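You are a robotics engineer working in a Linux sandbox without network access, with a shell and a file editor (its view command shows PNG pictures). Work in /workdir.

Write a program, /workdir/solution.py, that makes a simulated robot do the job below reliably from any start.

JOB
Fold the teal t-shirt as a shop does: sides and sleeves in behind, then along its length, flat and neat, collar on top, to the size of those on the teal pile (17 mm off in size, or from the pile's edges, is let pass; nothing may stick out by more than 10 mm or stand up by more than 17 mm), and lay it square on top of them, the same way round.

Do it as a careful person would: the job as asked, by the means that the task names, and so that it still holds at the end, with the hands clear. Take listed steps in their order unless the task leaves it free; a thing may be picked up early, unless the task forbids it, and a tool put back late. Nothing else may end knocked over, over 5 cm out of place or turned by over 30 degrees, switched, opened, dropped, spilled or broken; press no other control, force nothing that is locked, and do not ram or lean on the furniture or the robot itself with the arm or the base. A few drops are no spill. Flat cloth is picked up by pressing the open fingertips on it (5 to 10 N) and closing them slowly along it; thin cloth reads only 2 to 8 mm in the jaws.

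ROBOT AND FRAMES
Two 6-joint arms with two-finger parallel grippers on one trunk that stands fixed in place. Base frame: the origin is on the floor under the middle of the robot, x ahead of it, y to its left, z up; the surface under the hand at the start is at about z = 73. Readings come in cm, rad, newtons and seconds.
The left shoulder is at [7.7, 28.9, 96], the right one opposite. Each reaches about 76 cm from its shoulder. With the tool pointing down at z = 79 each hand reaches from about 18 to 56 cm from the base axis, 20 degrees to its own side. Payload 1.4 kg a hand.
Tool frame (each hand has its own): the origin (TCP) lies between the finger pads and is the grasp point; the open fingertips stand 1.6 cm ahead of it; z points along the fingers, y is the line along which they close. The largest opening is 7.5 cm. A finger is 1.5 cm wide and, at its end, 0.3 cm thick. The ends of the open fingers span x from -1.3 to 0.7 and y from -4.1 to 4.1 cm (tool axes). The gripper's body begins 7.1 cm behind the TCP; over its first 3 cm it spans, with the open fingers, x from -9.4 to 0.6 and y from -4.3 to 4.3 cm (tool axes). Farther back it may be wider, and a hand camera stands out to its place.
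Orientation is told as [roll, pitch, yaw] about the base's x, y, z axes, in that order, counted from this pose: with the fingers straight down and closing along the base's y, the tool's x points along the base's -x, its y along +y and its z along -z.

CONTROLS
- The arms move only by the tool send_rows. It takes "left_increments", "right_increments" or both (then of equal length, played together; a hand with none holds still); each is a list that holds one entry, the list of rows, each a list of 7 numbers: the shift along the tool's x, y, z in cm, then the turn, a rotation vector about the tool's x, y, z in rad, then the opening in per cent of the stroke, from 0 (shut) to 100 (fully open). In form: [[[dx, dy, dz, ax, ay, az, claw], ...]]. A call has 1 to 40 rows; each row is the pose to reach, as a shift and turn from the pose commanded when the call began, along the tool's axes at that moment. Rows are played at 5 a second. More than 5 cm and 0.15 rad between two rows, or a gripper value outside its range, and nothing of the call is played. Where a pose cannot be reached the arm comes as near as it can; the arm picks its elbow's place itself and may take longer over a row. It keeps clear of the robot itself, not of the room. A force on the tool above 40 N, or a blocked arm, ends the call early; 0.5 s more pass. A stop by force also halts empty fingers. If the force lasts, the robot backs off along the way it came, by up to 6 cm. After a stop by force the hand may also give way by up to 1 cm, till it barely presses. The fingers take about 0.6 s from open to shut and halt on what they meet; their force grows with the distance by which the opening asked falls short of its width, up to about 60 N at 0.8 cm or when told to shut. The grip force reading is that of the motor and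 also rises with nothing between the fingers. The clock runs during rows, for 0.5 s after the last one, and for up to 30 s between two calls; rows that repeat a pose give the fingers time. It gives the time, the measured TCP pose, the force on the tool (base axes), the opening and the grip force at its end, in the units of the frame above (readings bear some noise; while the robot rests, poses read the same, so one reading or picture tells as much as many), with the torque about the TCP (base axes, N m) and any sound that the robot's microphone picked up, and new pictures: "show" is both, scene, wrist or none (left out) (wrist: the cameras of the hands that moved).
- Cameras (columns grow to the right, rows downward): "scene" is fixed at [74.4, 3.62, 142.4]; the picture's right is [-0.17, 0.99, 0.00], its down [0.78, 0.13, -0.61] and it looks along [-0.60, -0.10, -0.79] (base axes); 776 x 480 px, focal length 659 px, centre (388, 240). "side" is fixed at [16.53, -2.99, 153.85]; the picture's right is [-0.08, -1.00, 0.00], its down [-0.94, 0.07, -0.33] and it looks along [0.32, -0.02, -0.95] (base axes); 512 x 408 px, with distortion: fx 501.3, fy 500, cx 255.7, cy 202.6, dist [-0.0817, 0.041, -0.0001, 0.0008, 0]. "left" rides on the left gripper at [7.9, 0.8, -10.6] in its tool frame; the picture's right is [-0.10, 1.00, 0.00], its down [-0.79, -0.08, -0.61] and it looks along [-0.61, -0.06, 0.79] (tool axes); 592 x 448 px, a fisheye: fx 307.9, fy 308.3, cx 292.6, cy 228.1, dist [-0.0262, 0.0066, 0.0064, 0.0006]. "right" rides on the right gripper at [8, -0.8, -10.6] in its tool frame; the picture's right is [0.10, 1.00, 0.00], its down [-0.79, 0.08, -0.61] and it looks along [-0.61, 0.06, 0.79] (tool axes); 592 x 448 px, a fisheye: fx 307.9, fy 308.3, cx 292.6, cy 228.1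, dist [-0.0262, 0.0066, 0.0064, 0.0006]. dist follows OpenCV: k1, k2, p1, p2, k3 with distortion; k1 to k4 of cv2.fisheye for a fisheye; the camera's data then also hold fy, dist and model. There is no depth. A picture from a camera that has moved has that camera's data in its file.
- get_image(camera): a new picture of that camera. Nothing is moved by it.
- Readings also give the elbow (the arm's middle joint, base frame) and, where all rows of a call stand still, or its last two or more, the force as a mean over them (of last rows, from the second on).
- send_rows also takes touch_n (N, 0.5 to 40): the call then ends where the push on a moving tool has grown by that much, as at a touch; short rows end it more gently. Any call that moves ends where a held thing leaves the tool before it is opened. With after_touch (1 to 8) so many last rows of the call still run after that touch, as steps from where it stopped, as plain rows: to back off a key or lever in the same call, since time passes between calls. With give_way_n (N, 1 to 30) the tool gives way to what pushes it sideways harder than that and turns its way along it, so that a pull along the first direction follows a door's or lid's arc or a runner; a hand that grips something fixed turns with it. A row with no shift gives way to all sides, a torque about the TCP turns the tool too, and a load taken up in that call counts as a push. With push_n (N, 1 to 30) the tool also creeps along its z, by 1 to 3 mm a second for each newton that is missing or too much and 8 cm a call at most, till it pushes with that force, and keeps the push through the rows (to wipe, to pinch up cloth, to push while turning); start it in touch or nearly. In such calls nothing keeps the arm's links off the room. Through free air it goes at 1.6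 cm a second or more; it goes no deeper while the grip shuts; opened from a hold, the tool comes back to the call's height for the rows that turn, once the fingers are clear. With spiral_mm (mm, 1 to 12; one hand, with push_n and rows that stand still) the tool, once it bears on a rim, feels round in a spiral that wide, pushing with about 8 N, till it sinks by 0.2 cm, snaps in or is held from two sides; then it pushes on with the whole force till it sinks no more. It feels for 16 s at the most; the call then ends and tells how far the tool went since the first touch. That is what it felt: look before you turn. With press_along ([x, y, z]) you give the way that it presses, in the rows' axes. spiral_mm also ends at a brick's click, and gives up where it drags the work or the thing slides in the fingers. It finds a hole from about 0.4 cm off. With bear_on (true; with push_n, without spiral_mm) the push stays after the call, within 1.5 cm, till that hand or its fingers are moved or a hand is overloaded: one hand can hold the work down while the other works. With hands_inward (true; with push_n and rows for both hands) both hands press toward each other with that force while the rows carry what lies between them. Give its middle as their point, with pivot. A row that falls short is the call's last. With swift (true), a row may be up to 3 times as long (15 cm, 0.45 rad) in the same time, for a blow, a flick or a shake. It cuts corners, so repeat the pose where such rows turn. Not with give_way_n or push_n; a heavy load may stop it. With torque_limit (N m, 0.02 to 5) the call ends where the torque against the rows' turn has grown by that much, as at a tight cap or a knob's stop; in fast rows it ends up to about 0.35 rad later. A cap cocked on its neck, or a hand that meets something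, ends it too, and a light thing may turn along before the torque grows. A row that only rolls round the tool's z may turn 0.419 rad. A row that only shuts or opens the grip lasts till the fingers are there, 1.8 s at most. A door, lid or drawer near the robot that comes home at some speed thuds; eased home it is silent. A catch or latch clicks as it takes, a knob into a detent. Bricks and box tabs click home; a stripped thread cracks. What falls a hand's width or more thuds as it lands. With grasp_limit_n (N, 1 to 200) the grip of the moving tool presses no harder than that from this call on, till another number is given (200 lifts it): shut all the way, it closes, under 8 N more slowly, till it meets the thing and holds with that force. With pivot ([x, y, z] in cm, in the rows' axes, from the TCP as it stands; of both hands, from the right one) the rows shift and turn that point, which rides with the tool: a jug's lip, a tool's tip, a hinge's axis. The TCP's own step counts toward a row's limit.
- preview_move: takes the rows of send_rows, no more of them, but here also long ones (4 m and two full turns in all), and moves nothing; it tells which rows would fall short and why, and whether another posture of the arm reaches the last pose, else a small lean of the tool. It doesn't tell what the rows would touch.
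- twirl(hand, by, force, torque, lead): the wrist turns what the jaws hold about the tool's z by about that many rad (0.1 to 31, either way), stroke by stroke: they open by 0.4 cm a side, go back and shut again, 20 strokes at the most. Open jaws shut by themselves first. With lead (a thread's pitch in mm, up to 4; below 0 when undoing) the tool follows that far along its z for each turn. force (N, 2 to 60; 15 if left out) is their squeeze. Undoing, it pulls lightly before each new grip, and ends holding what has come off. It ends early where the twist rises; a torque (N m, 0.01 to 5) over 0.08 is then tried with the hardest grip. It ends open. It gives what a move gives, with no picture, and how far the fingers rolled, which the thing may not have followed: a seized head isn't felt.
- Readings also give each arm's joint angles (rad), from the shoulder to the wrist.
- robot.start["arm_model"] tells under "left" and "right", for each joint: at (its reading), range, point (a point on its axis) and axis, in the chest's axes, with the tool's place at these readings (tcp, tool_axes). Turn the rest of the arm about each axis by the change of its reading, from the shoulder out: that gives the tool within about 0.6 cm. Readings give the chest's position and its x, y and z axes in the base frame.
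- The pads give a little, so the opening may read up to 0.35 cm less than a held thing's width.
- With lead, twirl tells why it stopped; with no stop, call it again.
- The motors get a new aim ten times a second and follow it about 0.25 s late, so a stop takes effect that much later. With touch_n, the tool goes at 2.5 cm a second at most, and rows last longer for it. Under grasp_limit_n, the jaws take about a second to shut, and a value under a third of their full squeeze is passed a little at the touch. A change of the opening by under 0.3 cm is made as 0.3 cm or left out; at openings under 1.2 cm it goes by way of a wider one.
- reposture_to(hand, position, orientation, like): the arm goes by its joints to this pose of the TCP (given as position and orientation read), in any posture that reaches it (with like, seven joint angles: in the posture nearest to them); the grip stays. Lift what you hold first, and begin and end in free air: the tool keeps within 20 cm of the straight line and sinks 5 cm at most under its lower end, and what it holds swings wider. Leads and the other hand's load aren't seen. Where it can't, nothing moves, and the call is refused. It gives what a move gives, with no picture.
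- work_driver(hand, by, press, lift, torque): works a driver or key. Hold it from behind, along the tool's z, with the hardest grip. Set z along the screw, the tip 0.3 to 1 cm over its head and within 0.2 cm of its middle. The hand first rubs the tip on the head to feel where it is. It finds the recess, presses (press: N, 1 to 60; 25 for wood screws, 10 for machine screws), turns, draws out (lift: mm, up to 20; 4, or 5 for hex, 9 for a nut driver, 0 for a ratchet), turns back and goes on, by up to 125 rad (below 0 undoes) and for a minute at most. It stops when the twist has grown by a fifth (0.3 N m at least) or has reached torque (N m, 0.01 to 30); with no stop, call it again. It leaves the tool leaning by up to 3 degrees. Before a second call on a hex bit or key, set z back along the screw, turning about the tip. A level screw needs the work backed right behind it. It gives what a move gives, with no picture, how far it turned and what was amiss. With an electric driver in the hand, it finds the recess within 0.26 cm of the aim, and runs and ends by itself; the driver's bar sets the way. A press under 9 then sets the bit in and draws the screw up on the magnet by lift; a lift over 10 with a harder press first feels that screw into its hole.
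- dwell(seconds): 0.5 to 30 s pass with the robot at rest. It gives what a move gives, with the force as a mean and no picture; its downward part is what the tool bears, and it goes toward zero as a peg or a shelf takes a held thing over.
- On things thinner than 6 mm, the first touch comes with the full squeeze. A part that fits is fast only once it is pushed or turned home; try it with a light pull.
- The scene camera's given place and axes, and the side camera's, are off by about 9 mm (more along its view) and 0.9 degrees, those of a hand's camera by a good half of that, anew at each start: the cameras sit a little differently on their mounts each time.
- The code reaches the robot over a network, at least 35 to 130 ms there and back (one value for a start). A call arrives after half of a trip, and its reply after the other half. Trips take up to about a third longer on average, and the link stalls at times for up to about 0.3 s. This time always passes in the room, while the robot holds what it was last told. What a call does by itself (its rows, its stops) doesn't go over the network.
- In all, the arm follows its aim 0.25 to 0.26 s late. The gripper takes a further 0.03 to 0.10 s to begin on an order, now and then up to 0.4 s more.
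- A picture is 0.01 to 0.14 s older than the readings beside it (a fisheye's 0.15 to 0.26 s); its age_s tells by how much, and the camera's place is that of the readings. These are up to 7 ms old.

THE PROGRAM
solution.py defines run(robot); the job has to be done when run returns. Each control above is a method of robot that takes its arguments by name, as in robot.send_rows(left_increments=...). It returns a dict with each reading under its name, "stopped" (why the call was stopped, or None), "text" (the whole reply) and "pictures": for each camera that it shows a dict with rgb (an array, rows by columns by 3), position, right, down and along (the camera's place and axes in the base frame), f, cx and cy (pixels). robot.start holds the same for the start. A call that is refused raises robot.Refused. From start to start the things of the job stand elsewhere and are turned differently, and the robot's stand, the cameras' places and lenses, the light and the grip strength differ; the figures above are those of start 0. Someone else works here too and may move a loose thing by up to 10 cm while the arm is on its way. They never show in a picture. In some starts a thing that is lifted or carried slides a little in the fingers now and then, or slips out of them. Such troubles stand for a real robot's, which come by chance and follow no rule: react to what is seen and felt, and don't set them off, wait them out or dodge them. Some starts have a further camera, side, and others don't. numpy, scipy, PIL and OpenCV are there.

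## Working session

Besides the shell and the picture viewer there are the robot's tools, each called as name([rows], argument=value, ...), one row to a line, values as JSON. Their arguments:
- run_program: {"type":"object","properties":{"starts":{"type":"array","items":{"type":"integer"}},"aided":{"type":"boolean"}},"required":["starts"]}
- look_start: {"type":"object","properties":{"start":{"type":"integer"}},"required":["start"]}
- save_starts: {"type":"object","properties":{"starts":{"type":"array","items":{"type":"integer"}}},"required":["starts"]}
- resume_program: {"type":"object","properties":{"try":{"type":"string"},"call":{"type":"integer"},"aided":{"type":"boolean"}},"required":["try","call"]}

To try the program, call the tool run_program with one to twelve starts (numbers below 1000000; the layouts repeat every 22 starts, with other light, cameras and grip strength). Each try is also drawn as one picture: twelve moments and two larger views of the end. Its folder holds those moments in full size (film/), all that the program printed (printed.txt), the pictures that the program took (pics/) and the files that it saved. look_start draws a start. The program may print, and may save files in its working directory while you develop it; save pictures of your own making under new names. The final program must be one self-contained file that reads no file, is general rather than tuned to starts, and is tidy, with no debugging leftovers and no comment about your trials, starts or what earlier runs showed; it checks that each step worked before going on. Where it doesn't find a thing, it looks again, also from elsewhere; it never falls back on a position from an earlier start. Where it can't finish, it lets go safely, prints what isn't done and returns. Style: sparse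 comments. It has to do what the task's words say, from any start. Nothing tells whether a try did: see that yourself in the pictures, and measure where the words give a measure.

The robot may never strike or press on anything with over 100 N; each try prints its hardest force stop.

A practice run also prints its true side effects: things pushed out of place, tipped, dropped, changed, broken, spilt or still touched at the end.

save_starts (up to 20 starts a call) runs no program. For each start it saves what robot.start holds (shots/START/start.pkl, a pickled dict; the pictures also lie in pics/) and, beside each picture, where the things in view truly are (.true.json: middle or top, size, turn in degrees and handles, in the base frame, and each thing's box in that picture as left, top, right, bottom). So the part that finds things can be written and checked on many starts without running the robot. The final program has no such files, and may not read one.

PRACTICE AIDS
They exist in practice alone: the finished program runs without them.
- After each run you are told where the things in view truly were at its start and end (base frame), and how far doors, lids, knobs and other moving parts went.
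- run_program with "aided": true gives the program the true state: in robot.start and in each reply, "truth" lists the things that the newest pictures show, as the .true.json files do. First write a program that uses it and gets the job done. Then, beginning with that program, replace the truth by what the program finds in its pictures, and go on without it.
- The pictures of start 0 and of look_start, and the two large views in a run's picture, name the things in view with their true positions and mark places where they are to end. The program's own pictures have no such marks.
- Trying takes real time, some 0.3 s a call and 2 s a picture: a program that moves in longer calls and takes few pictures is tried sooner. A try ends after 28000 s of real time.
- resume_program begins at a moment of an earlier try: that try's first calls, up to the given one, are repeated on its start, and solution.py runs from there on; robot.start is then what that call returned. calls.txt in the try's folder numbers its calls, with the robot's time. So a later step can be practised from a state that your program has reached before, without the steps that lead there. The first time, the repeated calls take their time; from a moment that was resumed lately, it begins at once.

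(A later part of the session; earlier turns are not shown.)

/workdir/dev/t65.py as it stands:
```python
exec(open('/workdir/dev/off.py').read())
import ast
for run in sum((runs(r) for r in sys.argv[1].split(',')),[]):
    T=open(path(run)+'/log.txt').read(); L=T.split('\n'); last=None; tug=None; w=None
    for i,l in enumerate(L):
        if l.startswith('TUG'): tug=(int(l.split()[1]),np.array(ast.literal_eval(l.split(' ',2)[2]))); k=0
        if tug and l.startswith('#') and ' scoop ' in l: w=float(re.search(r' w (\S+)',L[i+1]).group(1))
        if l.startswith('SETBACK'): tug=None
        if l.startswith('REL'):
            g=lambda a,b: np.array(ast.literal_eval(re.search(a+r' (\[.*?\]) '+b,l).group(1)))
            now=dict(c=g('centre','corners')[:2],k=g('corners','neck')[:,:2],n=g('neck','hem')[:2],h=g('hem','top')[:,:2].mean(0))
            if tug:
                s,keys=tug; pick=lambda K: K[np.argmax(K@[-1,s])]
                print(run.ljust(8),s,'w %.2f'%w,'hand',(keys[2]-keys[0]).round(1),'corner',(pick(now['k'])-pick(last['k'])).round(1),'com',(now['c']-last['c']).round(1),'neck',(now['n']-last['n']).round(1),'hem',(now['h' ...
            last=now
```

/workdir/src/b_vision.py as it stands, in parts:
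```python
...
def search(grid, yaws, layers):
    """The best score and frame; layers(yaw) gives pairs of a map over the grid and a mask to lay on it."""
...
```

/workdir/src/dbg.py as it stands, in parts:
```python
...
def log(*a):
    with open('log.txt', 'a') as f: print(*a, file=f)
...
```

```bash
cd /workdir; cat > dev/t78.py <<'E'
import glob,re,sys
for d in sorted(glob.glob(f'/workdir/runs/{sys.argv[1]}_*')):
    print('==',d.split('start')[1]); last=None; L=open(d+'/log.txt').read().split('\n')
    for l in L:
        if l.startswith(('GRIP','SETBACK','EXTRA')): print('  ',l[:110])
        if l.startswith('PLACED'): last=l[7:]
        if l.startswith('REL') and last: rel=' | com '+re.search(r'centre (\[.*?\])',l).group(1)+' neck '+re.search(r'neck (\[.*?\])',l).group(1)+' '+l[l.index('top'):]
        if l.startswith('PILE') and last: print('  ',last,rel,l[5:]); last=None
E
python3 dev/t78.py 054; python3 dev/t65.py 054; python3 dev/t76.py 054 2>/dev/null | sed -n 2,18p | cut -c1-190
```

```text
== 104821
   GRIP [  9.29 -27.35] -32.3 w [18.6, 19.3, 20.5]
   tow [ 0.26 -0.09] -1.5 edges [-0.36  1.35  0.26  0.77]  | com [-1.0, 0.2, 1.2] neck [9.9, -1.1, 0.6] top 3.3 [43.9, 42.0, 76.1] -62.0
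   pat [0.58 0.01] -1.1 edges [-0.39  1.27  0.98  1.  ]  | com [-0.9, 0.2, 1.1] neck [9.9, -1.1, 0.6] top 3.3 [43.9, 42.0, 76.1] -62.0
   EXTRA
   pat [0.5  0.05] -1.0 edges [-0.34  1.19  0.88  1.07]  | com [-0.9, 0.2, 1.1] neck [9.9, -1.1, 0.6] top 3.3 [43.9, 42.0, 76.1] -62.0
   tug [-0.07 -0.05] -4.1 edges [-0.    1.93 -0.06  0.68]  | com [-1.6, 0.3, 1.1] neck [9.3, -1.8, 0.6] top 3.3 [44.0, 42.0, 76.1] -62.0
   tug [-0.6   0.17] -0.6 edges [ 0.75  1.08 -0.33  1.36]  | com [-2.4, 0.4, 1.1] neck [8.5, -0.8, 0.6] top 3.3 [44.0, 42.0, 76.1] -62.0
== 183771
   GRIP [ 10.89 -26.4 ] -27.5 w [17.7, 19.2, 17.6]
   tow [-0.15  0.9 ] 4.1 edges [ 1.24 -0.88  0.79  1.16]  | com [-1.7, 0.9, 1.3] neck [10.6, 2.5, 0.1] top 3.5 [46.9, 45.0, 76.1] -119.0
   pat [-0.24  0.97] 3.3 edges [ 1.27 -0.88  0.91  1.23]  | com [-1.6, 1.0, 1.2] neck [10.4, 2.5, 0.1] top 3.2 [46.9, 45.0, 76.1] -119.0
   EXTRA
   pat [-0.13  0.96] 3.2 edges [ 1.19 -0.89  1.09  1.23]  | com [-1.6, 1.0, 1.2] neck [10.4, 2.5, 0.1] top 3.2 [46.9, 45.0, 76.1] -119.0
   tug [-0.84  0.81] 1.1 edges [ 1.51 -0.62  0.23  0.94]  | com [-2.1, 0.8, 1.2] neck [9.9, 1.5, 0.1] top 3.3 [46.9, 45.0, 76.1] -119.0
   tug [-1.16  0.79] 2.7 edges [ 1.76 -0.79 -0.05  1.23]  | com [-2.5, 0.8, 1.2] neck [9.4, 2.1, 0.1] top 3.3 [46.9, 45.0, 76.1] -119.0
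== 263622
   GRIP [ 11.9  -26.24] -30.5 w [17.6, 18.1, 16.7]
   tow [0.51 0.19] 0.4 edges [-0.28  0.23  0.97  0.47]  | com [-1.0, 0.5, 1.2] neck [10.0, 0.3, 0.1] top 3.2 [43.5, 47.6, 76.1] -119.0
   pat [0.4  0.34] 1.1 edges [-0.22  0.24  0.75  1.1 ]  | com [-0.9, 0.6, 1.1] neck [10.1, 0.5, 0.1] top 3.0 [43.5, 47.6, 76.1] -119.0
   EXTRA
   pat [0.46 0.32] 1.2 edges [-0.26  0.28  0.8   1.12]  | com [-0.9, 0.6, 1.1] neck [10.1, 0.5, 0.1] top 3.0 [43.5, 47.6, 76.1] -119.0
   tug [-0.02  0.07] -2.3 edges [0.31 0.66 0.26 0.46]  | com [-1.4, 0.3, 1.1] neck [9.5, -0.7, 0.1] top 3.1 [43.5, 47.6, 76.1] -119.0
   tug [-0.57 -0.  ] -0.2 edges [ 0.76  0.65 -0.37  0.68]  | com [-1.8, 0.2, 1.1] neck [9.1, -0.2, 0.1] top 3.1 [43.5, 47.6, 76.1] -119.0
== 292
   GRIP [  7.24 -27.11] -30.3 w [17.9, 18.8, 17.7]
   tow [0.95 0.67] 2.0 edges [-0.46 -0.36  1.47  1.  ]  | com [-0.2, 0.9, 1.2] neck [11.5, 0.4, -0.2] top 3.4 [46.9, 41.4, 76.1] -77.0
   tug [0.24 0.08] 0.3 edges [0.27 0.3  0.69 0.57]  | com [-1.1, 0.2, 1.2] neck [10.5, -0.7, 0.1] top 3.4 [46.9, 41.4, 76.1] -77.0
   pat [0.12 0.18] 0.6 edges [0.31 0.06 0.57 0.57]  | com [-1.1, 0.2, 1.1] neck [10.5, -0.7, 0.1] top 3.0 [46.9, 41.4, 76.1] -77.0
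   EXTRA
   pat [0.14 0.12] 0.4 edges [0.29 0.18 0.61 0.53]  | com [-1.1, 0.2, 1.1] neck [10.5, -0.7, 0.1] top 3.0 [46.9, 41.4, 76.1] -77.0
   tug [-0.45  0.02] -3.4 edges [0.93 1.03 0.31 0.52]  | com [-1.7, 0.3, 1.1] neck [9.8, -1.6, 0.1] top 3.0 [46.9, 41.4, 76.1] -77.0
   tug [-0.77  0.19] -1.8 edges [ 1.24  0.5  -0.23  0.51]  | com [-2.1, 0.4, 1.1] neck [9.4, -0.8, 0.1] top 3.4 [46.9, 41.4, 76.1] -77.0
== 319
   GRIP [  5.41 -27.91] -36.7 w [17.7, 17.9, 16.8]
   tow [-0.14 -0.09] -6.4 edges [0.74 0.47 0.69 0.38]  | com [-2.0, 0.4, 1.3] neck [9.7, -3.3, 0.7] top 3.6 [53.1, 46.6, 76.1] -75.0
   pat [-0.18 -0.23] -7.3 edges [0.96 0.77 1.07 0.28]  | com [-1.9, 0.3, 1.2] neck [9.6, -3.5, 0.6] top 3.3 [53.1, 46.6, 76.1] -75.0
   EXTRA
   pat [-0.3  -0.23] -7.4 edges [0.92 0.79 0.92 0.25]  | com [-1.9, 0.3, 1.2] neck [9.6, -3.5, 0.6] top 3.3 [53.1, 46.6, 76.1] -75.0
   tug [-0.86 -0.05] -7.5 edges [2.01 1.44 0.19 0.74]  | com [-2.5, 0.3, 1.2] neck [8.7, -4.4, 0.5] top 3.3 [53.1, 46.6, 76.1] -75.0
   tug [-1.5  -0.24] -5.5 edges [ 2.23  0.96 -0.17 -0.18]  | com [-3.2, 0.3, 1.2] neck [8.4, -3.4, 0.5] top 3.3 [53.1, 46.6, 76.1] -75.0
== 361
   SETBACK Setback('the cloth is not in the fingers')
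   GRIP [  9.87 -27.92] -29.4 w [18.7, 20.0, 17.4]
   tow [0.88 0.35] 1.0 edges [0.47 0.23 1.5  1.19]  | com [-1.1, 0.7, 1.2] neck [11.3, 0.2, 0.1] top 3.2 [30.8, 44.9, 76.1] -85.0
   SETBACK Setback('the cloth is not in the fingers')
   tug [ 0.42 -0.41] -3.7 edges [0.23 0.89 1.41 0.45]  | com [-1.8, -0.7, 1.2] neck [10.6, -1.7, 0.1] top 3.2 [31.1, 45.5, 76.1] -89.0
   pat [ 0.36 -0.3 ] -3.0 edges [0.44 0.72 1.44 0.54]  | com [-1.8, -0.7, 1.1] neck [10.7, -1.5, 0.1] top 3.0 [31.1, 45.5, 76.1] -89.0
   EXTRA
   pat [ 0.37 -0.36] -2.9 edges [0.4  0.83 1.4  0.46]  | com [-1.8, -0.7, 1.1] neck [10.7, -1.5, 0.1] top 3.0 [31.1, 45.5, 76.1] -89.0
   SETBACK Setback('the cloth is not in the fingers')
== 380
   GRIP [  7.61 -27.62] -29.4 w [17.4, 17.4, 15.9]
   tow [ 0.16 -0.2 ] -0.6 edges [ 0.2  -0.15  0.59 -0.68]  | com [-1.3, 0.2, 1.3] neck [10.1, 0.7, 1.8] top 3.9 [46.9, 41.3, 76.1] -78.0
   pat [ 0.29 -0.05] -0.2 edges [ 0.26 -0.29  1.21 -0.36]  | com [-1.3, 0.1, 1.2] neck [10.0, 0.8, 1.8] top 3.9 [46.9, 41.3, 76.1] -78.0
   EXTRA
   pat [ 0.4  -0.07] -0.3 edges [ 0.18 -0.23  1.35 -0.35]  | com [-1.3, 0.1, 1.2] neck [10.0, 0.8, 1.8] top 3.9 [46.9, 41.3, 76.1] -78.0
   tug [-0.26 -0.1 ] -3.7 edges [ 0.43 -0.26  0.2  -0.43]  | com [-1.6, 0.1, 1.2] neck [9.7, 0.2, 1.4] top 3.9 [46.9, 41.3, 76.1] -78.0
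   tug [-0.28 -0.37] 1.4 edges [ 1.21 -0.04  0.73 -0.68]  | com [-2.1, -0.1, 1.2] neck [9.2, 1.0, 1.4] top 4.0 [47.0, 41.3, 76.1] -78.0
== 402
   SETBACK Setback('the cloth is not in the fingers')
   GRIP [  7.08 -27.09] -29.5 w [17.7, 18.7, 17.7]
   tow [1.01 0.81] 3.0 edges [-0.21 -0.53  2.13  1.14]  | com [-0.7, 1.2, 1.3] neck [11.8, 1.0, -0.1] top 3.6 [46.9, 41.4, 76.1] -77.0
   tug [0.22 0.5 ] -3.1 edges [0.66 0.22 1.33 1.06]  | com [-1.6, 1.1, 1.3] neck [10.5, -0.8, 0.1] top 3.6 [46.9, 41.4, 76.1] -77.0
   pat [0.12 0.58] -3.3 edges [0.8  0.27 1.23 1.22]  | com [-1.6, 1.1, 1.2] neck [10.5, -0.8, 0.1] top 3.3 [46.9, 41.4, 76.1] -77.0
   EXTRA
   pat [0.03 0.57] -3.3 edges [0.89 0.27 1.19 1.14]  | com [-1.6, 1.1, 1.2] neck [10.5, -0.8, 0.1] top 3.3 [46.9, 41.4, 76.1] -77.0
   tug [-0.38  0.49] -6.3 edges [1.63 0.91 1.08 1.17]  | com [-2.1, 1.1, 1.2] neck [9.8, -1.6, 0.1] top 3.4 [46.9, 41.4, 76.1] -77.0
   tug [-0.7   0.59] -3.3 edges [1.58 0.31 0.48 1.27]  | com [-2.4, 1.2, 1.2] neck [9.5, -0.8, 0.1] top 3.3 [46.9, 41.4, 76.1] -77.0
== 407
   GRIP [  5.35 -28.13] -32.3 w [17.4, 18.6, 17.8]
   tow [-0.06  0.09] -4.8 edges [0.69 0.43 0.7  0.16]  | com [-1.4, 0.1, 1.3] neck [10.2, 0.1, 0.1] top 3.3 [53.1, 46.6, 76.1] -75.0
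   pat [-0.08  0.12] -5.1 edges [0.85 0.54 0.88 0.21]  | com [-1.3, 0.1, 1.2] neck [10.3, 0.1, 0.1] top 3.1 [53.1, 46.6, 76.1] -75.0
   EXTRA
   pat [ 0.06 -0.02] -5.2 edges [0.73 0.7  0.98 0.12]  | com [-1.3, 0.1, 1.2] neck [10.3, 0.1, 0.1] top 3.1 [53.1, 46.6, 76.1] -75.0
   tug [-0.64 -0.02] -7.6 edges [1.38 1.23 0.46 0.72]  | com [-2.0, 0.0, 1.2] neck [9.5, -0.8, 0.1] top 3.1 [53.1, 46.6, 76.1] -75.0
   tug [-1.38 -0.1 ] -3.5 edges [ 2.07  0.58 -0.66 -0.29]  | com [-2.6, 0.0, 1.2] neck [9.1, 0.0, 0.1] top 3.0 [53.1, 46.6, 76.1] -74.0
== 562605
   GRIP [ 11.42 -26.63] -27.9 w [18.3, 19.5, 18.2]
   tow [-0.52 -0.22] -2.6 edges [ 1.05  0.86 -0.08  0.29]  | com [-2.0, -0.2, 1.3] neck [9.9, -0.7, 0.1] top 3.3 [45.2, 47.0, 76.1] -111.0
   pat [-0.6  -0.07] -2.1 edges [ 0.99  0.88 -0.21  0.38]  | com [-2.0, -0.2, 1.1] neck [9.8, -0.5, 0.1] top 3.0 [45.2, 47.0, 76.1] -111.0
   EXTRA
   pat [-0.56 -0.15] -2.2 edges [ 0.97  0.97 -0.14  0.29]  | com [-2.0, -0.2, 1.1] neck [9.8, -0.5, 0.1] top 3.0 [45.2, 47.0, 76.1] -111.0
   tug [-1.32 -0.53] -4.0 edges [ 1.92  1.36 -0.77  0.09]  | com [-2.6, -0.4, 1.1] neck [9.1, -1.6, 0.1] top 3.0 [45.3, 47.0, 76.1] -111.0
   tug [-1.46 -0.46] -1.4 edges [ 1.88  1.2  -1.03  0.16]  | com [-2.9, -0.5, 1.1] neck [8.8, -1.0, 0.1] top 3.1 [45.3, 47.0, 76.1] -111.0
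== 642459
   GRIP [  7.06 -28.23] -29.5 w [17.9, 18.9, 18.1]
   tow [0.2  0.45] -1.3 edges [ 0.33 -0.11  0.85  0.5 ]  | com [-1.2, 0.5, 1.3] neck [10.3, 0.7, 0.1] top 3.5 [49.0, 42.5, 76.1] -81.0
   pat [0.   0.55] -2.3 edges [ 0.47 -0.09  0.51  0.64]  | com [-1.2, 0.5, 1.2] neck [10.3, 0.6, 0.1] top 3.2 [49.0, 42.5, 76.1] -81.0
   EXTRA
   pat [-0.01  0.55] -2.4 edges [ 0.46 -0.08  0.42  0.64]  | com [-1.2, 0.5, 1.2] neck [10.3, 0.6, 0.1] top 3.2 [49.0, 42.5, 76.1] -81.0
   tug [-0.61  0.44] -6.2 edges [1.22 0.86 0.01 1.35]  | com [-1.9, 0.5, 1.2] neck [9.7, -0.4, 0.1] top 3.1 [49.0, 42.5, 76.1] -81.0
   tug [-1.09  0.45] -1.3 edges [ 1.49  0.15 -0.71  0.62]  | com [-2.4, 0.6, 1.2] neck [9.0, 0.5, 0.1] top 3.1 [49.0, 42.5, 76.1] -81.0
== 892018
   GRIP [  8.54 -27.29] -33.2 w [18.0, 19.2, 17.8]
   tow [0.52 0.31] 1.2 edges [ 0.36 -0.15  1.65  1.  ]  | com [-0.8, 0.5, 1.2] neck [10.7, 0.2, 0.1] top 3.6 [46.9, 41.3, 76.1] -78.0
   tug [0.4  0.25] -0.6 edges [0.33 0.46 1.18 0.99]  | com [-1.0, 0.5, 1.2] neck [10.6, -0.1, 0.2] top 3.6 [46.9, 41.3, 76.1] -78.0
   pat [0.29 0.19] -1.6 edges [0.41 0.68 0.92 0.93]  | com [-0.9, 0.6, 1.1] neck [10.6, -0.1, 0.1] top 3.1 [46.9, 41.3, 76.1] -78.0
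   EXTRA
   pat [0.41 0.28] -1.5 edges [0.35 0.55 1.15 1.06]  | com [-0.9, 0.6, 1.1] neck [10.6, -0.1, 0.1] top 3.1 [46.9, 41.3, 76.1] -78.0
   tug [-0.12  0.31] -5.8 edges [0.84 1.35 0.87 1.14]  | com [-1.5, 0.6, 1.1] neck [9.9, -1.0, 0.1] top 3.1 [46.9, 41.4, 76.1] -78.0
   tug [-0.37  0.28] -3.2 edges [0.9  1.12 0.25 1.11]  | com [-1.7, 0.7, 1.1] neck [9.7, -0.5, 0.1] top 3.2 [47.0, 41.3, 76.1] -78.0
054_292  -1 w 0.35 hand [-1.6 -1.2] corner [-1.1 -0.2] com [-0.9 -0.7] neck [-1.  -1.1] hem [-0.9 -0.9]
054_292  -1 w 0.37 hand [-1.5  0.3] corner [-1.  1.] com [-0.6  0.1] neck [-0.7 -0.9] hem [-0.8 -0.6]
054_292  1 w 0.64 hand [-1.5 -0.3] corner [-0.9 -0.7] com [-0.4  0.1] neck [-0.4  0.8] hem [-0.2  0.3]
054_319  -1 w 0.63 hand [-1.5  0.3] corner [-0.6  0.4] com [-0.6  0. ] neck [-0.9 -0.9] hem [-0.6 -0.5]
054_319  1 w 0.36 hand [-1.5 -0.3] corner [-1.3 -0.9] com [-0.7  0. ] neck [-0.3  1. ] hem [-0.6  0.6]
054_380  -1 w 0.35 hand [-1.5  0.3] corner [-0.9  2. ] com [-0.3  0. ] neck [-0.3 -0.6] hem [-0.2 -0.4]
054_380  1 w 0.38 hand [-1.5 -0.3] corner [-1.  -1.3] com [-0.5 -0.2] neck [-0.5  0.8] hem [-0.4  0.6]
054_402  -1 w 0.45 hand [-2.1  0.3] corner [-2.2  2. ] com [-0.9 -0.1] neck [-1.3 -1.8] hem [-0.8 -1. ]
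054_402  -1 w 0.42 hand [-1.5  0.3] corner [ 0.  -0.3] com [-0.5  0. ] neck [-0.7 -0.8] hem [-0.5 -0.4]
054_402  1 w 0.50 hand [-1.5 -0.3] corner [-0.2 -0.7] com [-0.3  0.1] neck [-0.3  0.8] hem [-0.2  0.3]
054_407  -1 w 0.61 hand [-1.5  0.3] corner [-0.5  1.3] com [-0.7 -0.1] neck [-0.8 -0.9] hem [-0.5 -0.6]
054_407  1 w 0.61 hand [-1.5 -0.3] corner [-1.1 -1.1] com [-0.6  0. ] neck [-0.4  0.8] hem [-0.6  0.5]
054_104821 -1 w 0.67 hand [-1.5  0.3] corner [-0.9  1.3] com [-0.7  0.1] neck [-0.6 -0.7] hem [-0.5 -0.4]
054_104821 1 w 0.78 hand [-1.5 -0.3] corner [-0.9 -0.3] com [-0.8  0.1] neck [-0.8  1. ] hem [-0.8  0.8]
054_183771 -1 w 0.41 hand [-1.5  0.3] corner [-0.8  1. ] com [-0.5 -0.2] neck [-0.5 -1. ] hem [-0.4 -0.6]
054_183771 1 w 0.57 hand [-1.5 -0.3] corner [-0.6 -0.7] com [-0.4  0. ] neck [-0.5  0.6] hem [-0.3  0.2]
054_263622 -1 w 0.38 hand [-1.5  0.3] corner [-0.4  0.5] com [-0.5 -0.3] neck [-0.6 -1.2] hem [-0.6 -0.8]
054_263622 1 w 0.63 hand [-1.5 -0.3] corner [-0.3 -0.8] com [-0.4 -0.1] neck [-0.4  0.5] hem [-0.4  0.3]
054_562605 -1 w 0.57 hand [-1.5  0.3] corner [-0.9  0.4] com [-0.6 -0.2] neck [-0.7 -1.1] hem [-0.5 -0.4]
054_562605 1 w 0.43 hand [-1.5 -0.3] corner [ 0.2 -0.1] com [-0.3 -0.1] neck [-0.3  0.6] hem [-0.2  0.2]
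054_642459 -1 w 0.39 hand [-1.5  0.3] corner [-1.1  1. ] com [-0.7  0. ] neck [-0.6 -1. ] hem [-0.7 -0.5]
054_642459 1 w 0.39 hand [-1.5 -0.3] corner [-1.6 -1. ] com [-0.5  0.1] neck [-0.7  0.9] hem [-0.3  0.5]
054_892018 -1 w 0.24 hand [-1.5 -0.2] corner [-0.7  0.8] com [-0.2  0. ] neck [-0.1 -0.3] hem [-0.1 -0.2]
054_892018 -1 w 0.42 hand [-1.5  0.3] corner [-1.   1.6] com [-0.6  0. ] neck [-0.7 -0.9] hem [-0.6 -0.7]
054_892018 1 w 0.55 hand [-1.5 -0.3] corner [-0.7 -0.8] com [-0.2  0.1] neck [-0.2  0.5] hem [-0.1  0.3]
{'drift': ((1.19), (1.07)), 'du': ((15.7), (0.92)), 'hyaw': ((-4.66), (4.72)), 'pz': ((-0.27), (1.02)), 'pu': ((0.32), (0.6)), 'pv': ((0.15), (0.15)), 'gl': ((0.34), (0.06)), 'gr': ((0.33), 
054_562605 drift -0.4 hyaw -10.0 lay 0.1 shear 1.0 pz -0.0 pu 0.1 pv 0.2 mz -0.4 neckv 0.2 n0v -0.1 gl 0.4 gr 0.4 w0 18.3 w1 19.5 w2 18.2
054_104821 drift -0.3 hyaw -0.5 lay 1.5 shear 1.7 pz 0.2 pu 0.6 pv 0.3 mz 1.0 neckv 0.2 n0v 0.7 gl 0.4 gr 0.3 w0 18.6 w1 19.3 w2 20.5
054_407  drift 0.1 hyaw -4.9 lay 0.6 shear 1.6 pz 1.1 pu 1.7 pv 0.1 mz 1.9 neckv 0.7 n0v -0.6 gl 0.4 gr 0.3 w0 17.4 w1 18.6 w2 17.8
054_319  drift 0.7 hyaw -12.7 lay 1.4 shear 4.1 pz 1.1 pu 0.6 pv -0.0 mz 0.7 neckv 2.2 n0v 1.2 gl 0.4 gr 0.2 w0 17.7 w1 17.9 w2 16.8
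054_183771 drift 1.3 hyaw -0.0 lay 2.1 shear 1.5 pz 0.0 pu 0.8 pv 0.0 mz 0.6 neckv 0.3 n0v -0.4 gl 0.4 gr 0.4 w0 17.7 w1 19.2 w2 17.6
054_292  drift 1.5 hyaw 1.7 lay 3.0 shear 1.7 pz -1.6 pu -0.1 pv 0.1 mz -1.6 neckv -0.4 n0v -0.0 gl 0.2 gr 0.4 w0 17.9 w1 18.8 w2 17.7
054_562605 drift -0.4 hyaw -10.0 lay 0.1 shear 1.0 pz -0.0 pu 0.1 pv 0.2 mz -0.4 neckv 0.2 n0v -0.1 gl 0.4 gr 0.4 w0 18.3 w1 19.5 w2 18.2
054_104821 drift -0.3 hyaw -0.5 lay 1.5 shear 1.7 pz 0.2 pu 0.6 pv 0.3 mz 1.0 neckv 0.2 n0v 0.7 gl 0.4 gr 0.3 w0 18.6 w1 19.3 w2 20.5
054_407  drift 0.1 hyaw -4.9 lay 0.6 shear 1.6 pz 1.1 pu 1.7 pv 0.1 mz 1.9 neckv 0.7 n0v -0.6 gl 0.4 gr 0.3 w0 17.4 w1 18.6 w2 17.8
054_319  drift 0.7 hyaw -12.7 lay 1.4 shear 4.1 pz 1.1 pu 0.6 pv -0.0 mz 0.7 neckv 2.2 n0v 1.2 gl 0.4 gr 0.2 w0 17.7 w1 17.9 w2 16.8
054_183771 drift 1.3 hyaw -0.0 lay 2.1 shear 1.5 pz 0.0 pu 0.8 pv 0.0 mz 0.6 neckv 0.3 n0v -0.4 gl 0.4 gr 0.4 w0 17.7 w1 19.2 w2 17.6
054_292  drift 1.5 hyaw 1.7 lay 3.0 shear 1.7 pz -1.6 pu -0.1 pv 0.1 mz -1.6 neckv -0.4 n0v -0.0 gl 0.2 gr 0.4 w0 17.9 w1 18.8 w2 17.7
054_642459 drift 1.7 hyaw -3.2 lay 2.6 shear 0.8 pz -0.8 pu 0.1 pv 0.4 mz -0.1 neckv -0.1 n0v -0.5 gl 0.4 gr 0.3 w0 17.9 w1 18.9 w2 18.1
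054_263622 drift 2.1 hyaw -6.7 lay 2.9 shear -0.1 pz 0.6 pu -0.5 pv 0.4 mz 0.6 neckv -0.3 n0v 1.9 gl 0.4 gr 0.4 w0 17.6 w1 18.1 w2 16.7
054_892018 drift 2.5 hyaw -9.8 lay 4.1 shear 1.5 pz -1.6 pu -0.1 pv 0.0 mz -1.4 neckv -0.2 n0v -0.5 gl 0.2 gr 0.2 w0 18.0 w1 19.2 w2 17.8
054_380  drift 2.7 hyaw -0.6 lay 4.2 shear 1.6 pz -1.6 pu 0.1 pv 0.0 mz -1.0 neckv -0.8 n0v -1.4 gl 0.3 gr 0.2 w0 17.4 w1 17.4 w2 15.9
```

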